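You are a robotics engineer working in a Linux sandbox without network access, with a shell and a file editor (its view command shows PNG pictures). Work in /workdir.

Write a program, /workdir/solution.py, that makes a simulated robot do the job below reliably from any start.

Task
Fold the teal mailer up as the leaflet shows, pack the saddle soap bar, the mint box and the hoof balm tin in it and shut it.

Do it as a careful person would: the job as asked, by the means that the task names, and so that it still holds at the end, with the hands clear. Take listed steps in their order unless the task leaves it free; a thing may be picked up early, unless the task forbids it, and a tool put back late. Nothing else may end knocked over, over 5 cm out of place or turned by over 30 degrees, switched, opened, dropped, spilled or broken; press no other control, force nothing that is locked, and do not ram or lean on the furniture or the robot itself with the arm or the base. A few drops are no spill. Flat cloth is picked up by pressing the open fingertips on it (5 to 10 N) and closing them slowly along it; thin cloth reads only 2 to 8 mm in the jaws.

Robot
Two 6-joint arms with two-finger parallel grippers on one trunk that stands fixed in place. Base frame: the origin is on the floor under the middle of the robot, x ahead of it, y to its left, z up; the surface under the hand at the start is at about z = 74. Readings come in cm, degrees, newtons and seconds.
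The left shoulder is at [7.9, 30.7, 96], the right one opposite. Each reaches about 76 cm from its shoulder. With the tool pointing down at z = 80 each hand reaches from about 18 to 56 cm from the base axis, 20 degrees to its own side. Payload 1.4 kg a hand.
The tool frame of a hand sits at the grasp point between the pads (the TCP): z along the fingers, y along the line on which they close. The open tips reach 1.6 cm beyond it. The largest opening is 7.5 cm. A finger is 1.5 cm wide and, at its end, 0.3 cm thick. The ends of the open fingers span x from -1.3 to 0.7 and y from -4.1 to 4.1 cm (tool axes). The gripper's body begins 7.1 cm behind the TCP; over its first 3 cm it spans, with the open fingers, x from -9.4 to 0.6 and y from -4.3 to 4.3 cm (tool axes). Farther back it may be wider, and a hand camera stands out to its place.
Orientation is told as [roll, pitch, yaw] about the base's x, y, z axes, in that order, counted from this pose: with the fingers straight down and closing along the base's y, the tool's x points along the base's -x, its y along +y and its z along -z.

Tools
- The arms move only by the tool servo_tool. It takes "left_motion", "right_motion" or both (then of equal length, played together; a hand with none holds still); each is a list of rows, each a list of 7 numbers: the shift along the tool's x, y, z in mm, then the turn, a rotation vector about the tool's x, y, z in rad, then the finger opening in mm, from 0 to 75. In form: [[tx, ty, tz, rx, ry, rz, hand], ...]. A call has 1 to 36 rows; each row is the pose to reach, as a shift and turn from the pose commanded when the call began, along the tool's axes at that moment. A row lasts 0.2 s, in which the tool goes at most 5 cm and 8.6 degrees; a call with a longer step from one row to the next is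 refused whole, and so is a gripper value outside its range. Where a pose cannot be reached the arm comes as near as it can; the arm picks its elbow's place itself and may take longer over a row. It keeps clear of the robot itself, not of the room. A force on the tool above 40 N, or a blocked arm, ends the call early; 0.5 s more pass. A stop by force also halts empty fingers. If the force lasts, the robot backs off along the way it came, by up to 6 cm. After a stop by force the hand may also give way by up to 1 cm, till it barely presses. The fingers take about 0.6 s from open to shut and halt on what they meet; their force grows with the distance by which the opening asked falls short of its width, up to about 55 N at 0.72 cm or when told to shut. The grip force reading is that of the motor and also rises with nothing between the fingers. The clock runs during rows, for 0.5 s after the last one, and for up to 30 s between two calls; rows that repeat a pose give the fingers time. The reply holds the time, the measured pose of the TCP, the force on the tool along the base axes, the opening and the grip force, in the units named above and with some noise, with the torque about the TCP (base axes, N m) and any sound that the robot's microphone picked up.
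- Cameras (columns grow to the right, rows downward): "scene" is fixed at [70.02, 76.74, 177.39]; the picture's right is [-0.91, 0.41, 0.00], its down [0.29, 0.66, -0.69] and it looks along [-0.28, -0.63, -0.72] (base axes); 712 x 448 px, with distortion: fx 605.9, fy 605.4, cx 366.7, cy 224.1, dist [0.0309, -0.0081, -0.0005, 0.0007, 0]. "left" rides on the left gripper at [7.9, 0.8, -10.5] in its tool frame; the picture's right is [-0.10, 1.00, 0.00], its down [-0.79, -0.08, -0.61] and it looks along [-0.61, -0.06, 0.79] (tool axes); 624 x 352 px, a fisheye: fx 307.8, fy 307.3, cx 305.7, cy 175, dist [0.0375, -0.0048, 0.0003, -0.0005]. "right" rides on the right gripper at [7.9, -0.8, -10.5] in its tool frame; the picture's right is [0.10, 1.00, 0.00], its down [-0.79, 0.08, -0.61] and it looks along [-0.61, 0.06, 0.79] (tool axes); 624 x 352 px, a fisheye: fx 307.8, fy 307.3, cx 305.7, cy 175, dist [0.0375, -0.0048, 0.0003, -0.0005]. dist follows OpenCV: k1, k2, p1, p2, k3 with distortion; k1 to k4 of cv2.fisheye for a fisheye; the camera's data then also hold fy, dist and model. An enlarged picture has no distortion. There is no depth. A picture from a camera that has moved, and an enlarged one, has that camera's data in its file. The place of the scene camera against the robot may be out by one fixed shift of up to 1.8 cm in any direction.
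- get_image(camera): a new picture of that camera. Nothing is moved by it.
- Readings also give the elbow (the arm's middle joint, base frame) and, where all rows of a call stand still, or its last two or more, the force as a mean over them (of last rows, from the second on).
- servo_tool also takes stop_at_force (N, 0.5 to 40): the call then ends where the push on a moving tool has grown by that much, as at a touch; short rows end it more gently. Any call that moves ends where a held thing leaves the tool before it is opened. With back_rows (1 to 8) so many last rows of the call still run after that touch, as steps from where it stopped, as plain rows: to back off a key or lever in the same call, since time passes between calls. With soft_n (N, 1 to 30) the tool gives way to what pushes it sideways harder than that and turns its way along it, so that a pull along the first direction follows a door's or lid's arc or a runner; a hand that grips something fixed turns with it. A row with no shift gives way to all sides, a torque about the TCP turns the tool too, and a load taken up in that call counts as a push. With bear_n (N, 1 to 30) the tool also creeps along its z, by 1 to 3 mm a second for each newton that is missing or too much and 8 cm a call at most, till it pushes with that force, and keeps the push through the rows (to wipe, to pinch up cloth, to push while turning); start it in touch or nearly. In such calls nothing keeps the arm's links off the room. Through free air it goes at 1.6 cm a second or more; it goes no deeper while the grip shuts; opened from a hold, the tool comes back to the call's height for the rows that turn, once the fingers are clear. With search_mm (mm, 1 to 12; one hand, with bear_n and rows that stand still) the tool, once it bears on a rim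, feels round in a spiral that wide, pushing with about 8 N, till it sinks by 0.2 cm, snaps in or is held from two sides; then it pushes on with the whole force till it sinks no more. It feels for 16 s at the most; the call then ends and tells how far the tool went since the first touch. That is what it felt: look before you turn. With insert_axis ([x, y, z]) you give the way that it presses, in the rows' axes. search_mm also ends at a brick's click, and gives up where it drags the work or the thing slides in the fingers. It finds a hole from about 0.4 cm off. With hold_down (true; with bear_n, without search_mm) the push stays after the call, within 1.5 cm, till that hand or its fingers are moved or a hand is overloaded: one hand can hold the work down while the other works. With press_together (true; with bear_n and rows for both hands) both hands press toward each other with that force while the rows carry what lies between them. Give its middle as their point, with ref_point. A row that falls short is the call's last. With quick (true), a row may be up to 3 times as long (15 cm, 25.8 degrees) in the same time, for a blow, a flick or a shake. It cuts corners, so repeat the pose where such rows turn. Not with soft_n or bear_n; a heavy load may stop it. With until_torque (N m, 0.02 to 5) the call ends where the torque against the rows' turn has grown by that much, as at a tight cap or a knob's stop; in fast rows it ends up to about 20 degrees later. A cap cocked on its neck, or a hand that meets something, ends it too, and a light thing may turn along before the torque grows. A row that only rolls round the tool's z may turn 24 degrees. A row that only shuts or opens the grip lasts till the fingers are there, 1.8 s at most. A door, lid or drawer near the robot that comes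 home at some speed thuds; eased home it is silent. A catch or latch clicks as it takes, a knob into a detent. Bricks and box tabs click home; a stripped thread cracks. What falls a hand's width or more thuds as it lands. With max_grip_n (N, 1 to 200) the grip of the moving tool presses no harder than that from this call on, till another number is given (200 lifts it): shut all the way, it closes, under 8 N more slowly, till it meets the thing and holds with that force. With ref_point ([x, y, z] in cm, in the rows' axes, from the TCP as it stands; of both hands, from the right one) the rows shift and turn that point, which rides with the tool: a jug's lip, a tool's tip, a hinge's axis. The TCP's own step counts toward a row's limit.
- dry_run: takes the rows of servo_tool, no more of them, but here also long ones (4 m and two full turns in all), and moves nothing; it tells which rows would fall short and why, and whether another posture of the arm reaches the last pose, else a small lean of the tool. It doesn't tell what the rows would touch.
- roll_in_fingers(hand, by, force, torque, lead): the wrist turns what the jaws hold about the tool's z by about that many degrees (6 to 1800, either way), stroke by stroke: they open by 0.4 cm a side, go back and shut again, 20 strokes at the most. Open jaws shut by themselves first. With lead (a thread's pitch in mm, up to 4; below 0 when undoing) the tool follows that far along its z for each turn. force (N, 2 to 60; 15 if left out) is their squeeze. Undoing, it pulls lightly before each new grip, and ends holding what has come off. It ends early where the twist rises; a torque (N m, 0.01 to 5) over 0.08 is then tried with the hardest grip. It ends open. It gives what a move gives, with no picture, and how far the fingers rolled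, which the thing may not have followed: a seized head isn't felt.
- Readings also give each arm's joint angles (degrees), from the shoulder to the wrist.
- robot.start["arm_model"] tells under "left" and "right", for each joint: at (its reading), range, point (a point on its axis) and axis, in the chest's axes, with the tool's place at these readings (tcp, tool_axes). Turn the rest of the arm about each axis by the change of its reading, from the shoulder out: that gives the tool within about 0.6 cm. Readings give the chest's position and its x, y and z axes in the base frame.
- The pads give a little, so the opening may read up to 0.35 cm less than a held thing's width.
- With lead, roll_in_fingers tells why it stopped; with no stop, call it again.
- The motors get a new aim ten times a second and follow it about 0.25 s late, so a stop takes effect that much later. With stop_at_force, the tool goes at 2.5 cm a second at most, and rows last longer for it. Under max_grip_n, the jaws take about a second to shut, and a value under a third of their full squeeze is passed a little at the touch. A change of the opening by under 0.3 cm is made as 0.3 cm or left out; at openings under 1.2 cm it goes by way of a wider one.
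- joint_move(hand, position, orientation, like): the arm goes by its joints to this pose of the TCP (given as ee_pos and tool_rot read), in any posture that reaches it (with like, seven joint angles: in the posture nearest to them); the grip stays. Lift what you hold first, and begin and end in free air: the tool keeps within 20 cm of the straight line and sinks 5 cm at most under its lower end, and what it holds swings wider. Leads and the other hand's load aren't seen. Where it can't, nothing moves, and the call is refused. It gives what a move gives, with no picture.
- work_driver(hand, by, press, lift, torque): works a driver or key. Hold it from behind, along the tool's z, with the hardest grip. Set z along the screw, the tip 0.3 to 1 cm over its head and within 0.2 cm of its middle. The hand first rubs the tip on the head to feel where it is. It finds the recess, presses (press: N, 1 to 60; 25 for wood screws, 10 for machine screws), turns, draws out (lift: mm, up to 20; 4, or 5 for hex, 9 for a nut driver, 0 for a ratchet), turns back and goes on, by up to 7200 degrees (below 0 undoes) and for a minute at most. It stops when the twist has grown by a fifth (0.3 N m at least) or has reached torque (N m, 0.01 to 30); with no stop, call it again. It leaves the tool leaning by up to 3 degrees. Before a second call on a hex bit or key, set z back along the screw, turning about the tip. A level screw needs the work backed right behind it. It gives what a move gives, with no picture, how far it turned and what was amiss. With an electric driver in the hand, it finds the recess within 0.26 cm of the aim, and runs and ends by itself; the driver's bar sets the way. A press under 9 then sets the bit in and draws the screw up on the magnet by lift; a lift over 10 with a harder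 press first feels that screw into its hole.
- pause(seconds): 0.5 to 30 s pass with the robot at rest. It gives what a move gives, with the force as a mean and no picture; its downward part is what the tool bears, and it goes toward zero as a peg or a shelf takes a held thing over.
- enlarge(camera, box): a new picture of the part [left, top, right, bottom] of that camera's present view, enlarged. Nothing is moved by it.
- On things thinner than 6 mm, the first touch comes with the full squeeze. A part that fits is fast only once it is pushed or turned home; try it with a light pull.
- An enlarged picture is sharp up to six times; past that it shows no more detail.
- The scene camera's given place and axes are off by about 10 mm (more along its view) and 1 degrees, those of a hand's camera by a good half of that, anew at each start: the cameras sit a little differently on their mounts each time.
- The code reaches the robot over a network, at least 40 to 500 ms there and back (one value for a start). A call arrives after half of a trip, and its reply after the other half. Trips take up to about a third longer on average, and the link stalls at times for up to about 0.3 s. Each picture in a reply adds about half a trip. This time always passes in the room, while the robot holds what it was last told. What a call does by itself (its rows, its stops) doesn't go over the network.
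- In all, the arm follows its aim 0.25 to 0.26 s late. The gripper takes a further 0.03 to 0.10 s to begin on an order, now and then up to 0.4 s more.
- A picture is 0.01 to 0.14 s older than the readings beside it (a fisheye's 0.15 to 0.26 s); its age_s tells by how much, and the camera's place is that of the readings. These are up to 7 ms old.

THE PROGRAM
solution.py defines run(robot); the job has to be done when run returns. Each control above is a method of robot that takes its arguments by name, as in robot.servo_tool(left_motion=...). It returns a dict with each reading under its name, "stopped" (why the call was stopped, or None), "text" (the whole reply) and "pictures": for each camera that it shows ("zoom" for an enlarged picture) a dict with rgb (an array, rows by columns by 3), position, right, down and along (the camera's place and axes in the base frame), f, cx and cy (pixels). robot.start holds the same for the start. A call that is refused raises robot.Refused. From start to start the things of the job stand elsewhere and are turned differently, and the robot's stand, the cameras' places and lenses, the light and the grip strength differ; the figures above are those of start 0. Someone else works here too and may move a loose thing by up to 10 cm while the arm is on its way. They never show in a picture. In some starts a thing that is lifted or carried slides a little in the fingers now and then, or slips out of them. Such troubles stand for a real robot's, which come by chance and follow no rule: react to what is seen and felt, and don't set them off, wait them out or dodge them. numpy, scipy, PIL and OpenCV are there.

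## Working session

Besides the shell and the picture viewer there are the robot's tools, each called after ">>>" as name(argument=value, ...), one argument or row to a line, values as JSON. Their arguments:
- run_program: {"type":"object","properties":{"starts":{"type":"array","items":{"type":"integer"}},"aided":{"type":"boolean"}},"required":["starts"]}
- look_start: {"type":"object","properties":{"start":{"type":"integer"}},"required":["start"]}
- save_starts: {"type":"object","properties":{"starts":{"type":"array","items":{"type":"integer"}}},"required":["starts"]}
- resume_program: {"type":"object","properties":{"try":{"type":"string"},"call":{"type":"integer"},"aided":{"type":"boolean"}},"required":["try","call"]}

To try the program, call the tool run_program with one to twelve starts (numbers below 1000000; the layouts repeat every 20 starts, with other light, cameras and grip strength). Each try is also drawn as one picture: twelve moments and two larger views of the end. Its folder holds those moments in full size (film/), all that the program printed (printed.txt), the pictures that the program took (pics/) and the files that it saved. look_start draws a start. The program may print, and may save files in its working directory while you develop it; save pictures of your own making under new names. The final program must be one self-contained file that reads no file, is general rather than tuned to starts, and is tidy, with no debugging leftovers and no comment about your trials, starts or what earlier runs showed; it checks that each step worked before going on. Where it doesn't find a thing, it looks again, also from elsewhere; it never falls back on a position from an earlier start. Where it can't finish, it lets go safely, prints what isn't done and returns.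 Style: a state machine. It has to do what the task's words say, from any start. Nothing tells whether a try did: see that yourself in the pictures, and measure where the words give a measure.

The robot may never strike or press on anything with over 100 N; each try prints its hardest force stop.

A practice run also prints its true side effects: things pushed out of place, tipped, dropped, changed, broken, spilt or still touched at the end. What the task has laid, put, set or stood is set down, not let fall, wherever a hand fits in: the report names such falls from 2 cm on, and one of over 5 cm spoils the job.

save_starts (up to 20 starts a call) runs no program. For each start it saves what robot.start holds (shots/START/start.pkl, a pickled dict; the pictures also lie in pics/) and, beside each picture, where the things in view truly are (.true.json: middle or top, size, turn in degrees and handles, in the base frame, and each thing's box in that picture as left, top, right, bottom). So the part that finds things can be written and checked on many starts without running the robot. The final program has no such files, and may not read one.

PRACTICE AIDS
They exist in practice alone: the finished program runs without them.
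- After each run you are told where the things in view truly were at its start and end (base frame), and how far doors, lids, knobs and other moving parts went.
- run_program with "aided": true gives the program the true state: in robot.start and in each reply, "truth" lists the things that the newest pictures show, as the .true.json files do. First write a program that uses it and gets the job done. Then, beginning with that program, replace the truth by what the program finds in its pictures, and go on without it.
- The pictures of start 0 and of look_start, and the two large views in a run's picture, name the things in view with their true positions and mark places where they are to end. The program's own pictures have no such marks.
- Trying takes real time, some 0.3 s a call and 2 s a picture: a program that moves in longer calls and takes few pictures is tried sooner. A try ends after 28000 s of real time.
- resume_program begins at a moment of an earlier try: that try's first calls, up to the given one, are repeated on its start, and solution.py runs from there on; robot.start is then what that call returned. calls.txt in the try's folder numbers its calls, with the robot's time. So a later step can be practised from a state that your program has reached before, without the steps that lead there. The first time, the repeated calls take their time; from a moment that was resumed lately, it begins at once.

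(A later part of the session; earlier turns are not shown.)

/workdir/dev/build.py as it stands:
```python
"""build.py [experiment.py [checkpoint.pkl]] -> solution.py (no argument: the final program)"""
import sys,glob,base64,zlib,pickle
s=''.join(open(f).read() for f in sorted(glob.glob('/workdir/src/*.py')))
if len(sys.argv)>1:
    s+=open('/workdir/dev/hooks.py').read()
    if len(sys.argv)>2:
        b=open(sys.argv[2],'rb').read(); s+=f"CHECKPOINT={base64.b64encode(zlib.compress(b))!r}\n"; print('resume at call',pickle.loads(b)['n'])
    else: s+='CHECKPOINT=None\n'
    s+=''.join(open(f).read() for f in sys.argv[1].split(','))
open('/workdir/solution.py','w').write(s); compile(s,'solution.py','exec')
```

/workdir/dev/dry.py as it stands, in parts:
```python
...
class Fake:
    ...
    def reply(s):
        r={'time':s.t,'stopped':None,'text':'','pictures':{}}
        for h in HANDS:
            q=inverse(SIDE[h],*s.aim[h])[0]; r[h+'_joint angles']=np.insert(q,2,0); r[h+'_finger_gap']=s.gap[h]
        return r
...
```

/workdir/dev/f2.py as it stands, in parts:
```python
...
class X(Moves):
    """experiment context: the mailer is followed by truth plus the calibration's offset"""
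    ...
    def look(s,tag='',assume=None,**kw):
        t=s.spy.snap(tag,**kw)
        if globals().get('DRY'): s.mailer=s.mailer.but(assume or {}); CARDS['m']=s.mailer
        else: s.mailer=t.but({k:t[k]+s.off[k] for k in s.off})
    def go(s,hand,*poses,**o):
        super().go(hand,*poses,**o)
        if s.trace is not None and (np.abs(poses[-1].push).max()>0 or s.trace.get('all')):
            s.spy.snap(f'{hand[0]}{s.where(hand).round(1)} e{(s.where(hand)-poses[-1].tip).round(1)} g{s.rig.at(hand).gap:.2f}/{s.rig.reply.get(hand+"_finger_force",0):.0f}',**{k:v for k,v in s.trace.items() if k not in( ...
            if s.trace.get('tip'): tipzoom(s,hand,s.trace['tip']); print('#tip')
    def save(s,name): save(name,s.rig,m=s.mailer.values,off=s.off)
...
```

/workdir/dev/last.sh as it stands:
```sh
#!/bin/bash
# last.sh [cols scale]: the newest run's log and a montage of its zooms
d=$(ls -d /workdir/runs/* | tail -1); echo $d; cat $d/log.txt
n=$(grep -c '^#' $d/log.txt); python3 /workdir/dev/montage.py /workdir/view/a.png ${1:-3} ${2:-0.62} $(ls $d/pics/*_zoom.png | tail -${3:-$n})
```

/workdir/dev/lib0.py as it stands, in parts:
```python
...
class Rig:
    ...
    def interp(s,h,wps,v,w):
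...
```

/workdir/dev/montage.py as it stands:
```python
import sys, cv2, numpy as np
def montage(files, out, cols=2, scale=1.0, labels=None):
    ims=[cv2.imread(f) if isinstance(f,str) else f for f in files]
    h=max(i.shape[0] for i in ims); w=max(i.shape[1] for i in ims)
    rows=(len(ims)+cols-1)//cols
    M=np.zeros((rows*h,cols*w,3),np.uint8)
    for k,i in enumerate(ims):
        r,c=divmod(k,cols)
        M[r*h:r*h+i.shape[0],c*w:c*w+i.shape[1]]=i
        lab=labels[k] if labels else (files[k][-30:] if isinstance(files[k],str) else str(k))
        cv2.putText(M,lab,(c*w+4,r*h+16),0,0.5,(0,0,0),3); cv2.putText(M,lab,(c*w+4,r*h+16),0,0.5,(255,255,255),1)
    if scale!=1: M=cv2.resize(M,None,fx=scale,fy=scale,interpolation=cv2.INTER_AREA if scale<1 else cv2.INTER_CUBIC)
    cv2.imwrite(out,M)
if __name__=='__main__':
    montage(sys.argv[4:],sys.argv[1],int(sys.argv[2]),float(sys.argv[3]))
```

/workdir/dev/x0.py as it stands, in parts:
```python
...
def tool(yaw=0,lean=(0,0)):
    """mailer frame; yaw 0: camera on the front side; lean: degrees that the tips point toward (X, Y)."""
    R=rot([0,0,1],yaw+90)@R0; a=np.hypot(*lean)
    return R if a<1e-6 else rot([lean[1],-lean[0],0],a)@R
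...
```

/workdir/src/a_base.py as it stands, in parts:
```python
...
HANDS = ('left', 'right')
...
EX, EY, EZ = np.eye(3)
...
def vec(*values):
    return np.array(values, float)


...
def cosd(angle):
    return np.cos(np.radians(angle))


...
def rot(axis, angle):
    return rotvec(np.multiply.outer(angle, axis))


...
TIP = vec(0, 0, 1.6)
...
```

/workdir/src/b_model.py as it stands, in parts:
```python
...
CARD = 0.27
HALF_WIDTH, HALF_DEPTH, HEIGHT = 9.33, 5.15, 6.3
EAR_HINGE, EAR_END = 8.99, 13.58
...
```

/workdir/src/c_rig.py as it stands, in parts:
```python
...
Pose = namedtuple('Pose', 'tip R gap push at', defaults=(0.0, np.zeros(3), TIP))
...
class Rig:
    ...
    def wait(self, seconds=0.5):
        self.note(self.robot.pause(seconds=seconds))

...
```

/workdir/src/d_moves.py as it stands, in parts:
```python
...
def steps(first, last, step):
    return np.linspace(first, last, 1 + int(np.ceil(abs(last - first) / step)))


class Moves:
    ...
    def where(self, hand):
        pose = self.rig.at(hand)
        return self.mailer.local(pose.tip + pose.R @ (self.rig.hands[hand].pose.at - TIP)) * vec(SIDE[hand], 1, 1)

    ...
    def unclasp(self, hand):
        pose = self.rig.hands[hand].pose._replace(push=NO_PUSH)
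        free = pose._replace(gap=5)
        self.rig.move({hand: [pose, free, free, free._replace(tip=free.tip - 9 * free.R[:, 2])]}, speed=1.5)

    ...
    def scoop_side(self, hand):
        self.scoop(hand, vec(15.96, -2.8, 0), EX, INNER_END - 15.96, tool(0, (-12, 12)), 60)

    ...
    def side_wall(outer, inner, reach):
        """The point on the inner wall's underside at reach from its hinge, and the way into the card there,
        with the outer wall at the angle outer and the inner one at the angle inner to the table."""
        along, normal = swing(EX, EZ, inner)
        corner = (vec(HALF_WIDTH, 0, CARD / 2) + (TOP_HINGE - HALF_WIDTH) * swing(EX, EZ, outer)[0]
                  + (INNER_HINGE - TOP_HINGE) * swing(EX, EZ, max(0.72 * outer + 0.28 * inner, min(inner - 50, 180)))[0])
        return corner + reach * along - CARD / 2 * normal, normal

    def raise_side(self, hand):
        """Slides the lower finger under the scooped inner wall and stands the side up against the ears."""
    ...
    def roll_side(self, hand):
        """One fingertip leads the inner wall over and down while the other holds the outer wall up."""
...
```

>>> resume_program(
  try="042_start7",
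  call=101,
  aided=true,
)

```text
start 7: the program ran to its end; ended at 299 s after 30 calls; force stops 0; side effects: prize box front is still touched; picture: runs/043_start7/film.png
truly, at the start (base frame, cm): teal mailer middle [38.3, -1.0, 74.1], turned -90.0 degrees; saddle soap bar middle [64.7, 21.2, 74.9], turned -48.0 degrees; teal mailer inside top [38.7, -1.0, 74.3], turned -90.0 degrees; mint box middle [52.5, 30.1, 74.8], turned 78.0 degrees; hoof balm tin middle [36.5, -51.7, 74.9], turned 162.0 degrees; teal mailer right front ear middle [30.0, -12.2, 74.1], turned to -0.0 degrees (shut 90.0, open 0.0); teal mailer right outer wall middle [38.2, -13.5, 74.1], turned to -0.0 degrees (shut 90.0, open 0.0); teal mailer right wall top middle [38.2, -17.0, 74.1], turned to -0.0 degrees (shut 90.0, open 0.0); teal mailer left front ear middle [30.2, 10.3, 74.1], turned to -0.0 degrees (shut 90.0, open 0.0); teal mailer front wall middle [30.0, -1.0, 74.1], turned to 0.0 degrees (shut 90.0, open 0.0); teal mailer right inner wall middle [38.2, -20.4, 74.1], turned to -0.0 degrees (shut 90.0, open 0.0); teal mailer left outer wall middle [38.3, 11.5, 74.1], turned to -0.0 degrees (shut 90.0, open 0.0); teal mailer left wall top middle [38.3, 15.0, 74.1], turned to -0.0 degrees (shut 90.0, open 0.0); teal mailer left inner wall middle [38.4, 18.4, 74.1], turned to -0.0 degrees (shut 90.0, open 0.0); teal mailer right back ear middle [46.4, -12.3, 74.1], turned to 0.0 degrees (shut 90.0, open 0.0); teal mailer left back ear middle [46.5, 10.2, 74.1], turned to 0.0 degrees (shut 90.0, open 0.0)
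truly, at the end (base frame, cm): teal mailer middle [38.0, -0.2, 74.2], turned -89.0 degrees; saddle soap bar middle [64.7, 21.2, 74.9], turned -48.0 degrees; teal mailer inside top [38.4, -0.2, 74.3], turned -89.0 degrees; mint box middle [52.5, 30.1, 74.8], turned 78.0 degrees; hoof balm tin middle [36.5, -51.7, 74.9], turned 162.0 degrees; teal mailer left front ear middle [32.3, 11.0, 77.2], turned to -8.9 degrees (shut 90.0, open 0.0); teal mailer front wall middle [32.8, -0.2, 77.3], turned to 89.4 degrees (shut 90.0, open 0.0); teal mailer right inner wall middle [38.4, -19.4, 75.1], turned to 3.8 degrees (shut 90.0, open 0.0); teal mailer left outer wall middle [37.8, 12.3, 74.2], turned to 0.6 degrees (shut 90.0, open 0.0); teal mailer right wall top middle [38.3, -16.1, 74.2], turned to 11.6 degrees (shut 90.0, open 0.0); teal mailer left wall top middle [37.8, 15.8, 74.2], turned to -0.3 degrees (shut 90.0, open 0.0); teal mailer back wall middle [43.1, -0.1, 77.3], turned to 91.9 degrees (shut 90.0, open 0.0); teal mailer right outer wall middle [38.2, -12.7, 74.2], turned to 0.0 degrees (shut 90.0, open 0.0); teal mailer left back ear middle [44.1, 10.9, 77.2], turned to -32.2 degrees (shut 90.0, open 0.0); teal mailer left lid wing middle [42.7, 10.4, 85.4], turned to -0.0 degrees (shut 90.0, open 0.0); teal mailer right front ear middle [35.2, -8.9, 77.2], turned to 96.8 degrees (shut 90.0, open 0.0)
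truly, parts that move: teal mailer right front ear turns from 90 (shut) to 0 (open) degrees: -0 at the start, -22.5 to 167.1 on the way, 96.8 at the end; teal mailer right outer wall turns from 90 (shut) to 0 (open) degrees: -0 at the start, -0 to 11 on the way, 0 at the end; teal mailer right wall top turns from 90 (shut) to 0 (open) degrees: -0 at the start, -0.1 to 31.7 on the way, 11.6 at the end; teal mailer left front ear turns from 90 (shut) to 0 (open) degrees: -0 at the start, -22.5 to 0.1 on the way, -8.9 at the end; teal mailer front wall turns from 90 (shut) to 0 (open) degrees: 0 at the start, 0 to 146.4 on the way, 89.4 at the end; teal mailer right inner wall turns from 90 (shut) to 0 (open) degrees: -0 at the start, -0.1 to 16.8 on the way, 3.8 at the end; teal mailer left outer wall turns from 90 (shut) to 0 (open) degrees: -0 at the start, -0 to 0.7 on the way, 0.6 at the end; teal mailer left wall top turns from 90 (shut) to 0 (open) degrees: -0 at the start, -0.3 to -0 on the way, -0.3 at the end
```

```bash
cd /workdir; dev/last.sh 5 0.42
```

```text
/workdir/runs/043_start7
#108 t237 held M(38.0,-0.2,-89) tilt0 front=89 back=92 tuck~-2 lfe=-9 lbe=-32 rfe=-9 rbe~-31 rw~15 ? tuck
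saved held call 108
#114 t252  M(38.0,-0.1,-89) tilt0 front=89 back=89 tuck~-2 lfe=-9 lbe=-32 rfe=97 rbe~-31 rw=16 ? lid,tuck
#120 t270  M(38.0,-0.1,-89) tilt0 front=89 back=78 tuck~-2 lfe=-9 lbe~-32 rfe=97 rbe=94 rw=15 ? lid,tuck
#124 t278  M(38.0,-0.2,-89) tilt0 front=89 back=92 tuck~-2 lfe=-9 lbe=-32 rfe~97 rbe=94 rw=15 ? lid,tuck
saved upright call 124
#131 t298  M(38.0,-0.2,-89) tilt0 front=89 back=92 tuck~-2 lfe=-9 lbe=-32 rfe=97 rbe~94 rw~15 rt=12 ri=4 ? lid,tuck
```

View /workdir/view/a.png

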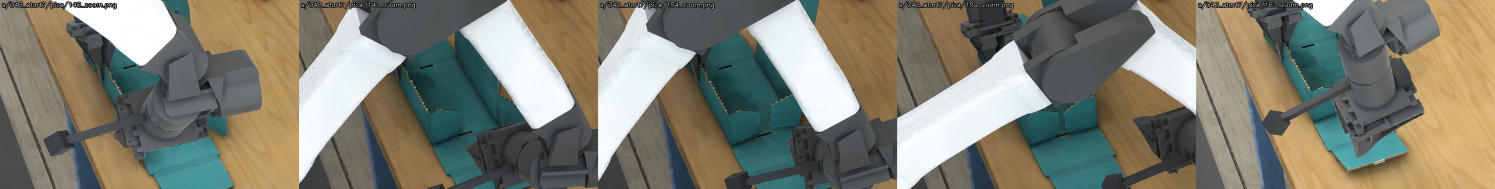

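```bash
cd /workdir
cat > dev/g20.py <<'E'
@logged
def run(robot):
    x=X(robot); tr=dict(at=(9,0,4),half=14)
    x.go('right',Pose(vec(22,0,8),tool(0,(-30,15)),4)); x.scoop_side('right'); x.look('',{'right inner':12},**tr)
    x.raise_side('right'); x.look('',{'right outer':47,'right top':15,'right inner':15},**tr); x.save('raised'); x.trace=dict(at=(7,0,4),half=9)
    x.roll_side('right'); x.look('',{'right outer':90,'right top':90,'right inner':90},**tr); x.save('rolled')
E
python3 dev/build.py dev/f2.py,dev/g20.py runs/043_start7/ck_upright.pkl
```

```text
resume at call 124
```

>>> resume_program(
  try="043_start7",
  call=124,
  aided=true,
)

```text
start 7: the program ran to its end; ended at 342 s after 32 calls; force stops 0; side effects: prize box front is still touched; picture: runs/044_start7/film.png
truly, at the start (base frame, cm): teal mailer middle [38.3, -1.0, 74.1], turned -90.0 degrees; saddle soap bar middle [64.7, 21.2, 74.9], turned -48.0 degrees; teal mailer inside top [38.7, -1.0, 74.3], turned -90.0 degrees; mint box middle [52.5, 30.1, 74.8], turned 78.0 degrees; hoof balm tin middle [36.5, -51.7, 74.9], turned 162.0 degrees; teal mailer right front ear middle [30.0, -12.2, 74.1], turned to -0.0 degrees (shut 90.0, open 0.0); teal mailer right outer wall middle [38.2, -13.5, 74.1], turned to -0.0 degrees (shut 90.0, open 0.0); teal mailer right wall top middle [38.2, -17.0, 74.1], turned to -0.0 degrees (shut 90.0, open 0.0); teal mailer left front ear middle [30.2, 10.3, 74.1], turned to -0.0 degrees (shut 90.0, open 0.0); teal mailer front wall middle [30.0, -1.0, 74.1], turned to 0.0 degrees (shut 90.0, open 0.0); teal mailer right inner wall middle [38.2, -20.4, 74.1], turned to -0.0 degrees (shut 90.0, open 0.0); teal mailer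 left outer wall middle [38.3, 11.5, 74.1], turned to -0.0 degrees (shut 90.0, open 0.0); teal mailer left wall top middle [38.3, 15.0, 74.1], turned to -0.0 degrees (shut 90.0, open 0.0); teal mailer left inner wall middle [38.4, 18.4, 74.1], turned to -0.0 degrees (shut 90.0, open 0.0); teal mailer right back ear middle [46.4, -12.3, 74.1], turned to 0.0 degrees (shut 90.0, open 0.0); teal mailer left back ear middle [46.5, 10.2, 74.1], turned to 0.0 degrees (shut 90.0, open 0.0)
truly, at the end (base frame, cm): teal mailer middle [38.0, -0.2, 74.2], turned -89.0 degrees; saddle soap bar middle [64.7, 21.2, 74.9], turned -48.0 degrees; teal mailer inside top [38.4, -0.2, 74.3], turned -89.0 degrees; mint box middle [52.5, 30.1, 74.8], turned 78.0 degrees; hoof balm tin middle [36.5, -51.7, 74.9], turned 162.0 degrees; teal mailer right inner wall middle [38.2, -10.5, 81.0], turned to 64.3 degrees (shut 90.0, open 0.0); teal mailer left front ear middle [32.3, 10.9, 77.2], turned to -8.9 degrees (shut 90.0, open 0.0); teal mailer front wall middle [32.9, -0.3, 77.3], turned to 89.3 degrees (shut 90.0, open 0.0); teal mailer right lid wing middle [43.7, -9.8, 85.6], turned to 49.4 degrees (shut 90.0, open 0.0); teal mailer right wall top middle [38.2, -13.4, 79.5], turned to 41.4 degrees (shut 90.0, open 0.0); teal mailer right front ear middle [35.3, -9.2, 77.2], turned to 89.4 degrees (shut 90.0, open 0.0); teal mailer right back ear middle [41.6, -9.2, 77.5], turned to 88.2 degrees (shut 90.0, open 0.0); teal mailer right outer wall middle [38.2, -11.5, 76.6], turned to 51.8 degrees (shut 90.0, open 0.0); teal mailer left outer wall middle [37.9, 12.3, 74.2], turned to 0.6 degrees (shut 90.0, open 0.0); teal mailer left wall top middle [37.8, 15.8, 74.2], turned to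 -0.3 degrees (shut 90.0, open 0.0); teal mailer lid middle [45.3, -0.1, 85.3], turned to -1.5 degrees (shut 90.0, open 0.0)
truly, parts that move: teal mailer right front ear turns from 90 (shut) to 0 (open) degrees: -0 at the start, -8.9 to 167.1 on the way, 89.4 at the end; teal mailer right outer wall turns from 90 (shut) to 0 (open) degrees: -0 at the start, -0 to 90.7 on the way, 51.8 at the end; teal mailer right wall top turns from 90 (shut) to 0 (open) degrees: -0 at the start, -0.1 to 76.7 on the way, 41.4 at the end; teal mailer left front ear turns from 90 (shut) to 0 (open) degrees: -0 at the start, -8.9 to -0 on the way, -8.9 at the end; teal mailer front wall turns from 90 (shut) to 0 (open) degrees: 0 at the start, 0 to 92.7 on the way, 89.3 at the end; teal mailer right inner wall turns from 90 (shut) to 0 (open) degrees: -0 at the start, -0.1 to 110.6 on the way, 64.3 at the end; teal mailer left outer wall turns from 90 (shut) to 0 (open) degrees: -0 at the start, -0 to 0.7 on the way, 0.6 at the end; teal mailer left wall top turns from 90 (shut) to 0 (open) degrees: -0 at the start, -0.3 to -0 on the way, -0.3 at the end
```

```bash
cd /workdir; dev/last.sh 4 0.52
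```

```text
/workdir/runs/044_start7
#131 t298  M(38.0,-0.2,-89) tilt0 front=89 back=92 tuck~-2 lfe=-9 lbe=-32 rfe=97 rbe~94 rw~15 rt=12 ri=4 ? lid,tuck
#137 t316  M(38.0,-0.2,-89) tilt0 front=90 back=76 tuck~-2 lfe=-9 lbe=-32 rfe~97 rbe~94 rw=39 ro=68 rt=25 ri=6 ? lid,tuck
saved raised call 137
#140 t321 r[ 8.6 -0.1  8.6] e[-0.3 -0.1  0.1] g3.42/0 M(38.1,-0.2,-89) tilt0 front=89 back=78 tuck~-2 lfe=-9 lbe~-32 rfe=97 rbe=94 rw=49 ro=90 rt=25 ri=6 ? lid,tuck
#142 t324 r[8.2 0.  7.3] e[ 0.3  0.  -0.6] g3.21/3 M(38.1,-0.2,-89) tilt0 front=89 back=78 tuck~-2 lfe=-9 lbe~-32 rfe=97 rbe=94 rw=49 ro=91 rt=50 ri=12 ? lid,tuck
#144 t326 r[ 8.  -0.1  6.7] e[ 0.7 -0.1 -0.3] g2.94/2 M(38.1,-0.2,-89) tilt0 front=89 back=78 tuck~-2 lfe=-9 lbe~-32 rfe=99 rbe=96 rw=49 ro=91 rt=72 ri=18 ? lid,tuck
#146 t329 r[7.2 0.  5.8] e[0.2 0.  0.2] g2.67/2 M(38.1,-0.2,-89) tilt0 front=89 back=79 tuck~-2 lfe=-9 lbe~-32 rfe=98 rbe=97 rw=49 ro=91 rt=77 ri=48 ? lid,tuck
#148 t331 r[ 7.4 -1.5  2.3] e[ 0.4 -1.5 -1.5] g2.40/1 M(38.1,-0.2,-89) tilt0 front=89 back=79 tuck~-2 lfe=-9 lbe~-32 rfe=91 rbe=89 rw=49 ro=89 rt=70 ri=97 ? lid,tuck
#150 t333 r[ 7.9 -1.   1.4] e[-0.1 -1.  -0.9] g1.53/1 M(38.1,-0.2,-89) tilt0 front=89 back=79 tuck~-2 lfe=-9 lbe~-32 rfe=89 rbe=90 rw=49 ro=90 rt=68 ri=106 ? lid,tuck
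#152 t336 r[ 8.3 -1.   1.3] e[-0.2 -1.  -0.5] g0.90/14 M(38.1,-0.2,-89) tilt0 front=89 back=80 tuck~-2 lfe=-9 lbe~-32 rfe=90 rbe=90 rw=49 ro=90 rt=70 ri=110 ? lid,tuck
#154 t338 r[ 8.3 -1.1  1.3] e[-0.2 -1.1 -0.6] g0.90/13 M(38.1,-0.2,-89) tilt0 front=89 back=80 tuck~-2 lfe=-9 lbe~-32 rfe=90 rbe=90 rw=49 ro=90 rt=70 ri=111 ? lid,tuck
#156 t341  M(38.0,-0.2,-89) tilt0 front=89 back~80 lid=-2 tuck~-2 lfe=-9 lbe~-32 rfe=89 rbe=88 rw=49 ro=52 rt=41 ri=64 ? back,tuck
saved rolled call 156
```

View /workdir/view/a.png

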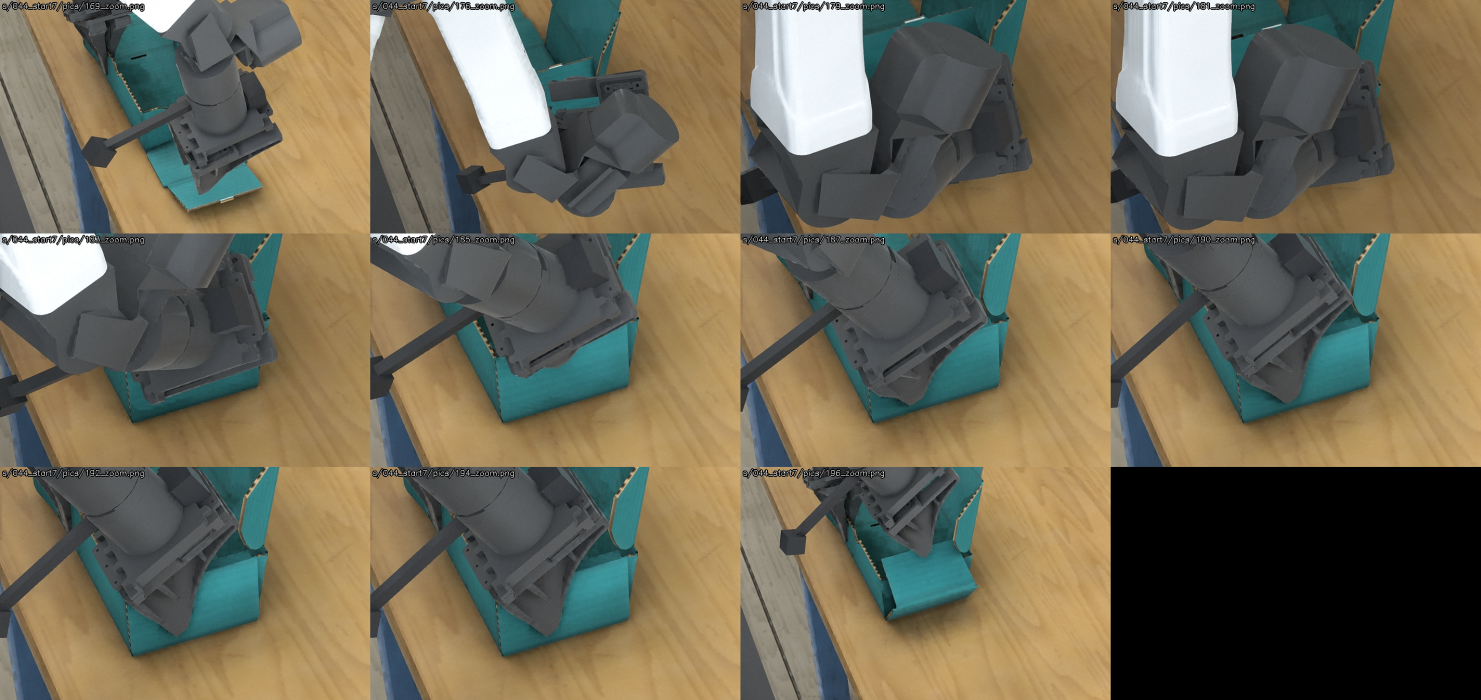

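```bash
cd /workdir
cat > dev/g21.py <<'E'
@logged
def run(robot):
    x=X(robot); hand='right'; tr=dict(at=(7,0,4),half=11)
    def pose(outer, inner, load=1.0, away=0.0):
        place = x.side_wall(outer, inner, np.interp(inner, (200, 225, 250, 270), (1.5, 2.3, 3.6, 4.6)))[0]
        lean = min((270 - inner) / 2, 60)
        gap = (HALF_WIDTH + CARD / 2 - place[0]) / cosd(lean) if inner >= 150 else 3.4
        push = vec(np.interp(inner, (100, 150, 180, 225, 270), (-1.3, 0, 0.7, 0.7, -0.7)), 0, np.interp(inner, (115, 150, 225, 270), (0, -6, -5, -2)))
        return Pose(place + away * EX, rot(EY, lean) @ tool(0, (0, 35)), gap, load * push, TIP + gap / 2 * EY)
    x.go(hand, pose(48, 75, 0, 4), rest=1)
    x.go(hand, pose(48, 75, 0), pose(70, 95), pose(89, 115), speed=1.2, rest=2)
    x.go(hand, *(pose(90, inner) for inner in steps(122, 262, 8)), speed=0.6, turn=4, rest=2)
    def P(z,gap,f=0,y=.5,lean=35): return Pose(vec(EAR_HINGE,y,z),tool(0,(0,lean)),gap,-f*EZ)
    x.go(hand,P(2.5,1.3),rest=3); x.look('pinched',{'back':80},**tr)
    x.unclasp('left'); x.go('left',Pose(vec(20,0,12),tool(0,(-45,0)),0))
    b=x.behind_back_wall; x.go('left', b(70, 0, 19, 1), b(70, 0, 7, 1)); x.go('left', b(82, 0.5), b(92, 1.2), speed=0.8, rest=3); x.look('upright',**tr); x.save('pinched')
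    x.go(hand,P(5.2,1.5),rest=2); x.look('high',**tr)
    x.go(hand,P(5.2,.8),rest=3); x.look('squeeze',**tr)
    x.go(hand,P(4.5,.8,14),rest=3); x.look(f'14 {x.where(hand)}',**tr)
    x.go(hand,P(2.5,.8,14),speed=.5,rest=3); x.look(f'14 {x.where(hand)}',**tr)
    x.go(hand,P(2.5,1.3),P(2.5,1.3,0,3.2,48),rest=2); x.look('lean',**tr)
    x.go(hand,P(1,1.3,6,3.2,48),speed=.5,rest=2); x.look(f'palm {x.where(hand)}',**tr)
    x.go(hand,P(1,1.3,14,3.2,48),speed=.5,rest=2); x.look(f'palm {x.where(hand)}',**tr)
    x.go(hand,P(1,0,14,3.2,48),speed=.5,rest=4); x.look(f'shut {x.where(hand)}',**tr)
    x.go(hand,P(2,3.5,0,3.2,48),rest=4); x.look(f'open',**tr)
E
python3 dev/build.py dev/f2.py,dev/g21.py runs/044_start7/ck_raised.pkl && CARDS='lid,tuck' python3 dev/dry.py
```

```text
resume at call 137
time 44
okrun:912 platform 1.2@5/9 rcamera
run:913 platform 1.1@3/7 rcamera
run:916 platform 1.4@3/6 rcamera
run:917 platform 1.4@0/6 rcamera
```

>>> resume_program(
  try="044_start7",
  call=137,
  aided=true,
)

```text
start 7: the program ran to its end; ended at 331 s after 6 calls; force stops 0; side effects: prize box front is still touched; prize box right side is still touched; prize box right inner is still touched; prize box right dust is still touched; picture: runs/045_start7/film.png
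truly, at the start (base frame, cm): teal mailer middle [38.3, -1.0, 74.1], turned -90.0 degrees; saddle soap bar middle [64.7, 21.2, 74.9], turned -48.0 degrees; teal mailer inside top [38.7, -1.0, 74.3], turned -90.0 degrees; mint box middle [52.5, 30.1, 74.8], turned 78.0 degrees; hoof balm tin middle [36.5, -51.7, 74.9], turned 162.0 degrees; teal mailer right front ear middle [30.0, -12.2, 74.1], turned to -0.0 degrees (shut 90.0, open 0.0); teal mailer right outer wall middle [38.2, -13.5, 74.1], turned to -0.0 degrees (shut 90.0, open 0.0); teal mailer right wall top middle [38.2, -17.0, 74.1], turned to -0.0 degrees (shut 90.0, open 0.0); teal mailer left front ear middle [30.2, 10.3, 74.1], turned to -0.0 degrees (shut 90.0, open 0.0); teal mailer front wall middle [30.0, -1.0, 74.1], turned to 0.0 degrees (shut 90.0, open 0.0); teal mailer right inner wall middle [38.2, -20.4, 74.1], turned to -0.0 degrees (shut 90.0, open 0.0); teal mailer left outer wall middle [38.3, 11.5, 74.1], turned to -0.0 degrees (shut 90.0, open 0.0); teal mailer left wall top middle [38.3, 15.0, 74.1], turned to -0.0 degrees (shut 90.0, open 0.0); teal mailer left inner wall middle [38.4, 18.4, 74.1], turned to -0.0 degrees (shut 90.0, open 0.0); teal mailer right back ear middle [46.4, -12.3, 74.1], turned to 0.0 degrees (shut 90.0, open 0.0); teal mailer left back ear middle [46.5, 10.2, 74.1], turned to 0.0 degrees (shut 90.0, open 0.0)
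truly, at the end (base frame, cm): teal mailer middle [38.1, -0.2, 74.1], turned -89.0 degrees; saddle soap bar middle [64.7, 21.2, 74.9], turned -48.0 degrees; teal mailer inside top [38.5, -0.2, 74.3], turned -89.0 degrees; mint box middle [52.5, 30.1, 74.8], turned 78.0 degrees; hoof balm tin middle [36.5, -51.7, 74.9], turned 162.0 degrees; teal mailer right inner wall middle [38.2, -8.6, 77.7], turned to 109.1 degrees (shut 90.0, open 0.0); teal mailer right outer wall middle [38.3, -9.5, 77.3], turned to 89.7 degrees (shut 90.0, open 0.0); teal mailer right front ear middle [35.3, -9.2, 77.2], turned to 89.5 degrees (shut 90.0, open 0.0); teal mailer right wall top middle [38.2, -9.2, 80.6], turned to 65.5 degrees (shut 90.0, open 0.0); teal mailer right back ear middle [41.7, -9.1, 77.5], turned to 89.6 degrees (shut 90.0, open 0.0); teal mailer left front ear middle [32.3, 10.9, 77.2], turned to -8.9 degrees (shut 90.0, open 0.0); teal mailer front wall middle [32.9, -0.3, 77.3], turned to 89.4 degrees (shut 90.0, open 0.0); teal mailer left outer wall middle [37.8, 12.3, 74.2], turned to 0.6 degrees (shut 90.0, open 0.0); teal mailer right lid wing middle [44.1, -9.8, 85.6], turned to 48.2 degrees (shut 90.0, open 0.0); teal mailer back wall middle [43.8, -0.1, 77.3], turned to 79.2 degrees (shut 90.0, open 0.0); teal mailer left wall top middle [37.8, 15.8, 74.2], turned to -0.3 degrees (shut 90.0, open 0.0)
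truly, parts that move: teal mailer right front ear turns from 90 (shut) to 0 (open) degrees: -0 at the start, -0 to 96.8 on the way, 89.5 at the end; teal mailer right outer wall turns from 90 (shut) to 0 (open) degrees: -0 at the start, -0 to 90.6 on the way, 89.7 at the end; teal mailer right wall top turns from 90 (shut) to 0 (open) degrees: -0 at the start, -0.1 to 66.7 on the way, 65.5 at the end; teal mailer left front ear turns from 90 (shut) to 0 (open) degrees: -0 at the start, -8.9 to -0 on the way, -8.9 at the end; teal mailer front wall turns from 90 (shut) to 0 (open) degrees: 0 at the start, 0 to 90 on the way, 89.4 at the end; teal mailer right inner wall turns from 90 (shut) to 0 (open) degrees: -0 at the start, -0.1 to 109.1 on the way, 109.1 at the end; teal mailer left outer wall turns from 90 (shut) to 0 (open) degrees: -0 at the start, -0 to 0.6 on the way, 0.6 at the end; teal mailer left wall top turns from 90 (shut) to 0 (open) degrees: -0 at the start, -0.3 to -0 on the way, -0.3 at the end
```

```bash
cd /workdir; dev/last.sh 4 0.52
```

```text
/workdir/runs/045_start7
#142 t328 pinched M(38.1,-0.2,-89) tilt0 front=89 back=79 tuck~-2 lfe=-9 lbe~-32 rfe=90 rbe=90 rw=48 ro=90 rt=66 ri=108 ? lid,tuck
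   ! 143 stopped in row 8 (right hand): the held thing left the tool; the commanded pose is now the measured one ['stopped in row 8 (right hand): the held thing left the tool; the commanded pose is now the measured one']
'); x.go('left',Pose(vec(20,0,12),tool(0,(-45,0)),0))
    ~~~~~~~~~^^^^^^^^
  File "solution.py", line 622, in unclasp
    self.rig.move({hand: [pose, free, free, free._replace(tip=free.tip - 9 * free.R[:, 2])]}, speed=1.5)
    ~~~~~~~~~~~~~^^^^^^^^^^^^^^^^^^^^^^^^^^^^^^^^^^^^^^^^^^^^^^^^^^^^^^^^^^^^^^^^^^^^^^^^^^^^^^^^^^^^^^^
  File "solution.py", line 519, in move
    self.play({hand: poses + poses[-1:] * rest for hand, poses in steps.items()}, **options)
    ~~~~~~~~~^^^^^^^^^^^^^^^^^^^^^^^^^^^^^^^^^^^^^^^^^^^^^^^^^^^^^^^^^^^^^^^^^^^^^^^^^^^^^^^
  File "solution.py", line 533, in play
    self.send(rows[first:first + ROWS_IN_CALL], options)
    ~~~~~~~~~^^^^^^^^^^^^^^^^^^^^^^^^^^^^^^^^^^^^^^^^^^^
  File "solution.py", line 544, in send
    raise Setback(trouble)
<run_path>.Setback: stopped in row 8 (right hand): the held thing left the tool; the commanded pose is now the measured one
```

View /workdir/view/a.png

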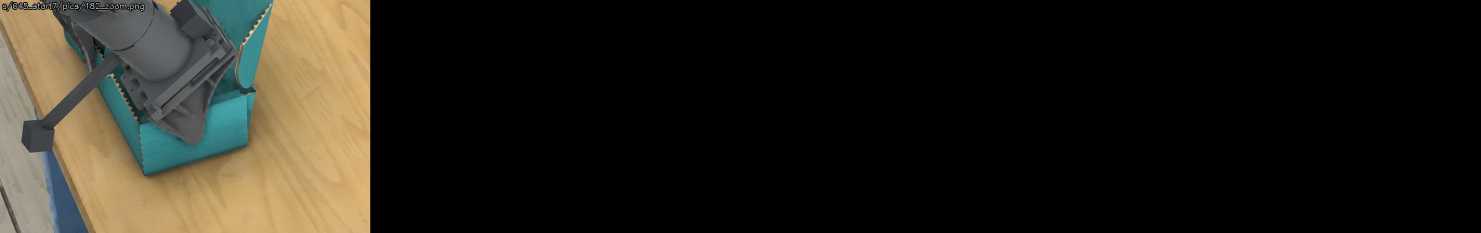

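```bash
cd /workdir
cat > dev/g22.py <<'E'
def show(x,tag):
    r=x.rig.reply; print(tag,r['stopped'])
    for h in HANDS: print('  ',h,r[h+'_ee_pos'],r[h+'_contact_force'],r[h+'_finger_gap'],r[h+'_finger_force'],'aim',x.rig.hands[h].aim[0].round(1))
@logged
def run(robot):
    x=X(robot); x.rig.wait(1); show(x,'before')
    x.go('right',Pose(vec(22,0,5),tool(0,(-30,15)),0),rest=2); show(x,'moved')
    try: x.go('right',Pose(vec(24,0,0),tool(0,(-30,15)),0,-20*EZ),stop_at_force=8)
    except Setback as e: print(e)
    show(x,'stopped'); print(x.rig.reply['text']); x.rig.wait(2); show(x,'after')
E
python3 dev/build.py dev/f2.py,dev/g22.py runs/043_start7/ck_upright.pkl
```

```text
resume at call 124
```

>>> resume_program(
  try="043_start7",
  call=124,
  aided=false,
)

```text
start 7: the program ran to its end; ended at 291 s after 4 calls; force stops 0; side effects: prize box front is still touched; picture: runs/046_start7/film.png
truly, at the start (base frame, cm): teal mailer middle [38.3, -1.0, 74.1], turned -90.0 degrees; saddle soap bar middle [64.7, 21.2, 74.9], turned -48.0 degrees; teal mailer inside top [38.7, -1.0, 74.3], turned -90.0 degrees; mint box middle [52.5, 30.1, 74.8], turned 78.0 degrees; hoof balm tin middle [36.5, -51.7, 74.9], turned 162.0 degrees; teal mailer right front ear middle [30.0, -12.2, 74.1], turned to -0.0 degrees (shut 90.0, open 0.0); teal mailer right outer wall middle [38.2, -13.5, 74.1], turned to -0.0 degrees (shut 90.0, open 0.0); teal mailer right wall top middle [38.2, -17.0, 74.1], turned to -0.0 degrees (shut 90.0, open 0.0); teal mailer left front ear middle [30.2, 10.3, 74.1], turned to -0.0 degrees (shut 90.0, open 0.0); teal mailer front wall middle [30.0, -1.0, 74.1], turned to 0.0 degrees (shut 90.0, open 0.0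); teal mailer right inner wall middle [38.2, -20.4, 74.1], turned to -0.0 degrees (shut 90.0, open 0.0); teal mailer left outer wall middle [38.3, 11.5, 74.1], turned to -0.0 degrees (shut 90.0, open 0.0); teal mailer left wall top middle [38.3, 15.0, 74.1], turned to -0.0 degrees (shut 90.0, open 0.0); teal mailer left inner wall middle [38.4, 18.4, 74.1], turned to -0.0 degrees (shut 90.0, open 0.0); teal mailer right back ear middle [46.4, -12.3, 74.1], turned to 0.0 degrees (shut 90.0, open 0.0); teal mailer left back ear middle [46.5, 10.2, 74.1], turned to 0.0 degrees (shut 90.0, open 0.0)
truly, at the end (base frame, cm): teal mailer middle [38.0, -0.2, 74.1], turned -89.0 degrees; saddle soap bar middle [64.7, 21.2, 74.9], turned -48.0 degrees; teal mailer inside top [38.4, -0.2, 74.3], turned -89.0 degrees; mint box middle [52.5, 30.1, 74.8], turned 78.0 degrees; hoof balm tin middle [36.5, -51.7, 74.9], turned 162.0 degrees; teal mailer left front ear middle [32.3, 11.0, 77.2], turned to -8.9 degrees (shut 90.0, open 0.0); teal mailer front wall middle [32.8, -0.3, 77.3], turned to 89.4 degrees (shut 90.0, open 0.0); teal mailer right inner wall middle [38.3, -19.5, 74.3], turned to -0.0 degrees (shut 90.0, open 0.0); teal mailer left outer wall middle [37.8, 12.3, 74.2], turned to 0.6 degrees (shut 90.0, open 0.0); teal mailer right wall top middle [38.3, -16.2, 74.2], turned to -0.1 degrees (shut 90.0, open 0.0); teal mailer left wall top middle [37.8, 15.8, 74.2], turned to -0.3 degrees (shut 90.0, open 0.0); teal mailer back wall middle [43.1, -0.1, 77.3], turned to 91.9 degrees (shut 90.0, open 0.0); teal mailer right outer wall middle [38.2, -12.7, 74.2], turned to 0.6 degrees (shut 90.0, open 0.0); teal mailer left back ear middle [44.1, 10.8, 77.2],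 turned to -32.2 degrees (shut 90.0, open 0.0); teal mailer left lid wing middle [42.7, 10.4, 85.4], turned to -0.0 degrees (shut 90.0, open 0.0); teal mailer lid middle [42.9, -0.1, 85.4], turned to -1.1 degrees (shut 90.0, open 0.0)
truly, parts that move: teal mailer right front ear turns from 90 (shut) to 0 (open) degrees: -0 at the start, -0 to -0 on the way, -0 at the end; teal mailer right outer wall turns from 90 (shut) to 0 (open) degrees: -0 at the start, -0 to 0.6 on the way, 0.6 at the end; teal mailer right wall top turns from 90 (shut) to 0 (open) degrees: -0 at the start, -0.1 to -0 on the way, -0.1 at the end; teal mailer left front ear turns from 90 (shut) to 0 (open) degrees: -0 at the start, -8.9 to -0 on the way, -8.9 at the end; teal mailer front wall turns from 90 (shut) to 0 (open) degrees: 0 at the start, 0 to 89.4 on the way, 89.4 at the end; teal mailer right inner wall turns from 90 (shut) to 0 (open) degrees: -0 at the start, -0 to -0 on the way, -0 at the end; teal mailer left outer wall turns from 90 (shut) to 0 (open) degrees: -0 at the start, -0 to 0.6 on the way, 0.6 at the end; teal mailer left wall top turns from 90 (shut) to 0 (open) degrees: -0 at the start, -0.3 to -0 on the way, -0.3 at the end
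```

```bash
cd /workdir; cat runs/046_start7/log.txt; grep -n "left the tool" -B1 -A3 runs/045_start7/printed.txt | head
```

```text
before None
   left [32.32, 5.32, 77.13] [-1.4, 1.6, 20.6] 0.21 51.3 aim [28.5  9.6 73.2]
   right [46.38, -18.87, 82.15] [-3.6, 2.5, 1.6] 0.0 38.8 aim [ 46.3 -19.   81.2]
moved None
   left [32.32, 5.32, 77.12] [-2.2, 2.4, 22.1] 0.21 50.9 aim [28.5  9.6 73.2]
   right [37.97, -22.62, 80.61] [4.4, -1.2, -1.6] 0.0 38.4 aim [ 38.1 -22.5  81. ]
   ! 127 stopped in row 6 (right hand): the force on the tool changed by as much as was asked; the commanded pose now lies on the row's line, as far along as the tool got []
stopped in row 6 (right hand): the force on the tool changed by as much as was asked; the commanded pose now lies on the row's line, as far along as the tool got
stopped stopped in row 6 (right hand): the force on the tool changed by as much as was asked; the commanded pose now lies on the row's line, as far along as the tool got
   left [32.54, 5.16, 77.39] [0.2, 1.2, 4.7] 0.21 51.2 aim [28.5  9.6 73.2]
   right [35.66, -24.62, 75.64] [-0.5, -0.6, 3.5] 0.0 38.8 aim [ 35.7 -24.6  75.6]
time: 288.2
left_ee_pos: [32.54, 5.16, 77.39]
left_tool_rot: [1.4, -30.9, -90.2]
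left_contact_force: [0.2, 1.2, 4.7]
left_torque: [-0.02, -0.06, -0.02]
left_finger_gap: 0.21
left_finger_force: 51.2
left_joint angles: [37.6, 26.1, 0.0, 126.2, 6.6, 66.9, -47.9]
left_elbow: [16.78, 21.69, 119.7]
right_ee_pos: [35.66, -24.62, 75.64]
right_tool_rot: [29.5, -7.4, -6.3]
right_contact_force: [-0.5, -0.6, 3.5]
right_torque: [-0.05, -0.05, 0.03]
right_finger_gap: 0.0
right_finger_force: 38.8
right_joint angles: [-5.5, 31.6, 0.0, 126.9, 13.6, 60.6, 0.8]
right_elbow: [21.81, -31.52, 118.5]
right joints allow a turn about the tool's z of: [120.0, -120.0]
chest position: [-0.0, -0.02, 95.99]
chest axes: [[1.0, 0.0, 0.0002], [0.0, 1.0, 0.0], [-0.0002, 0.0, 1.0]]
stopped in row 6 (right hand): the force on the tool changed by as much as was asked; the commanded pose now lies on the row's line, as far along as the tool got
after None
   left [32.54, 5.15, 77.41] [-0.9, 1.2, 1.3] 0.21 51.0 aim [28.5  9.6 73.2]
   right [35.65, -24.62, 75.65] [-1.1, 0.2, 0.8] 0.0 38.7 aim [ 35.7 -24.6  75.6]
```

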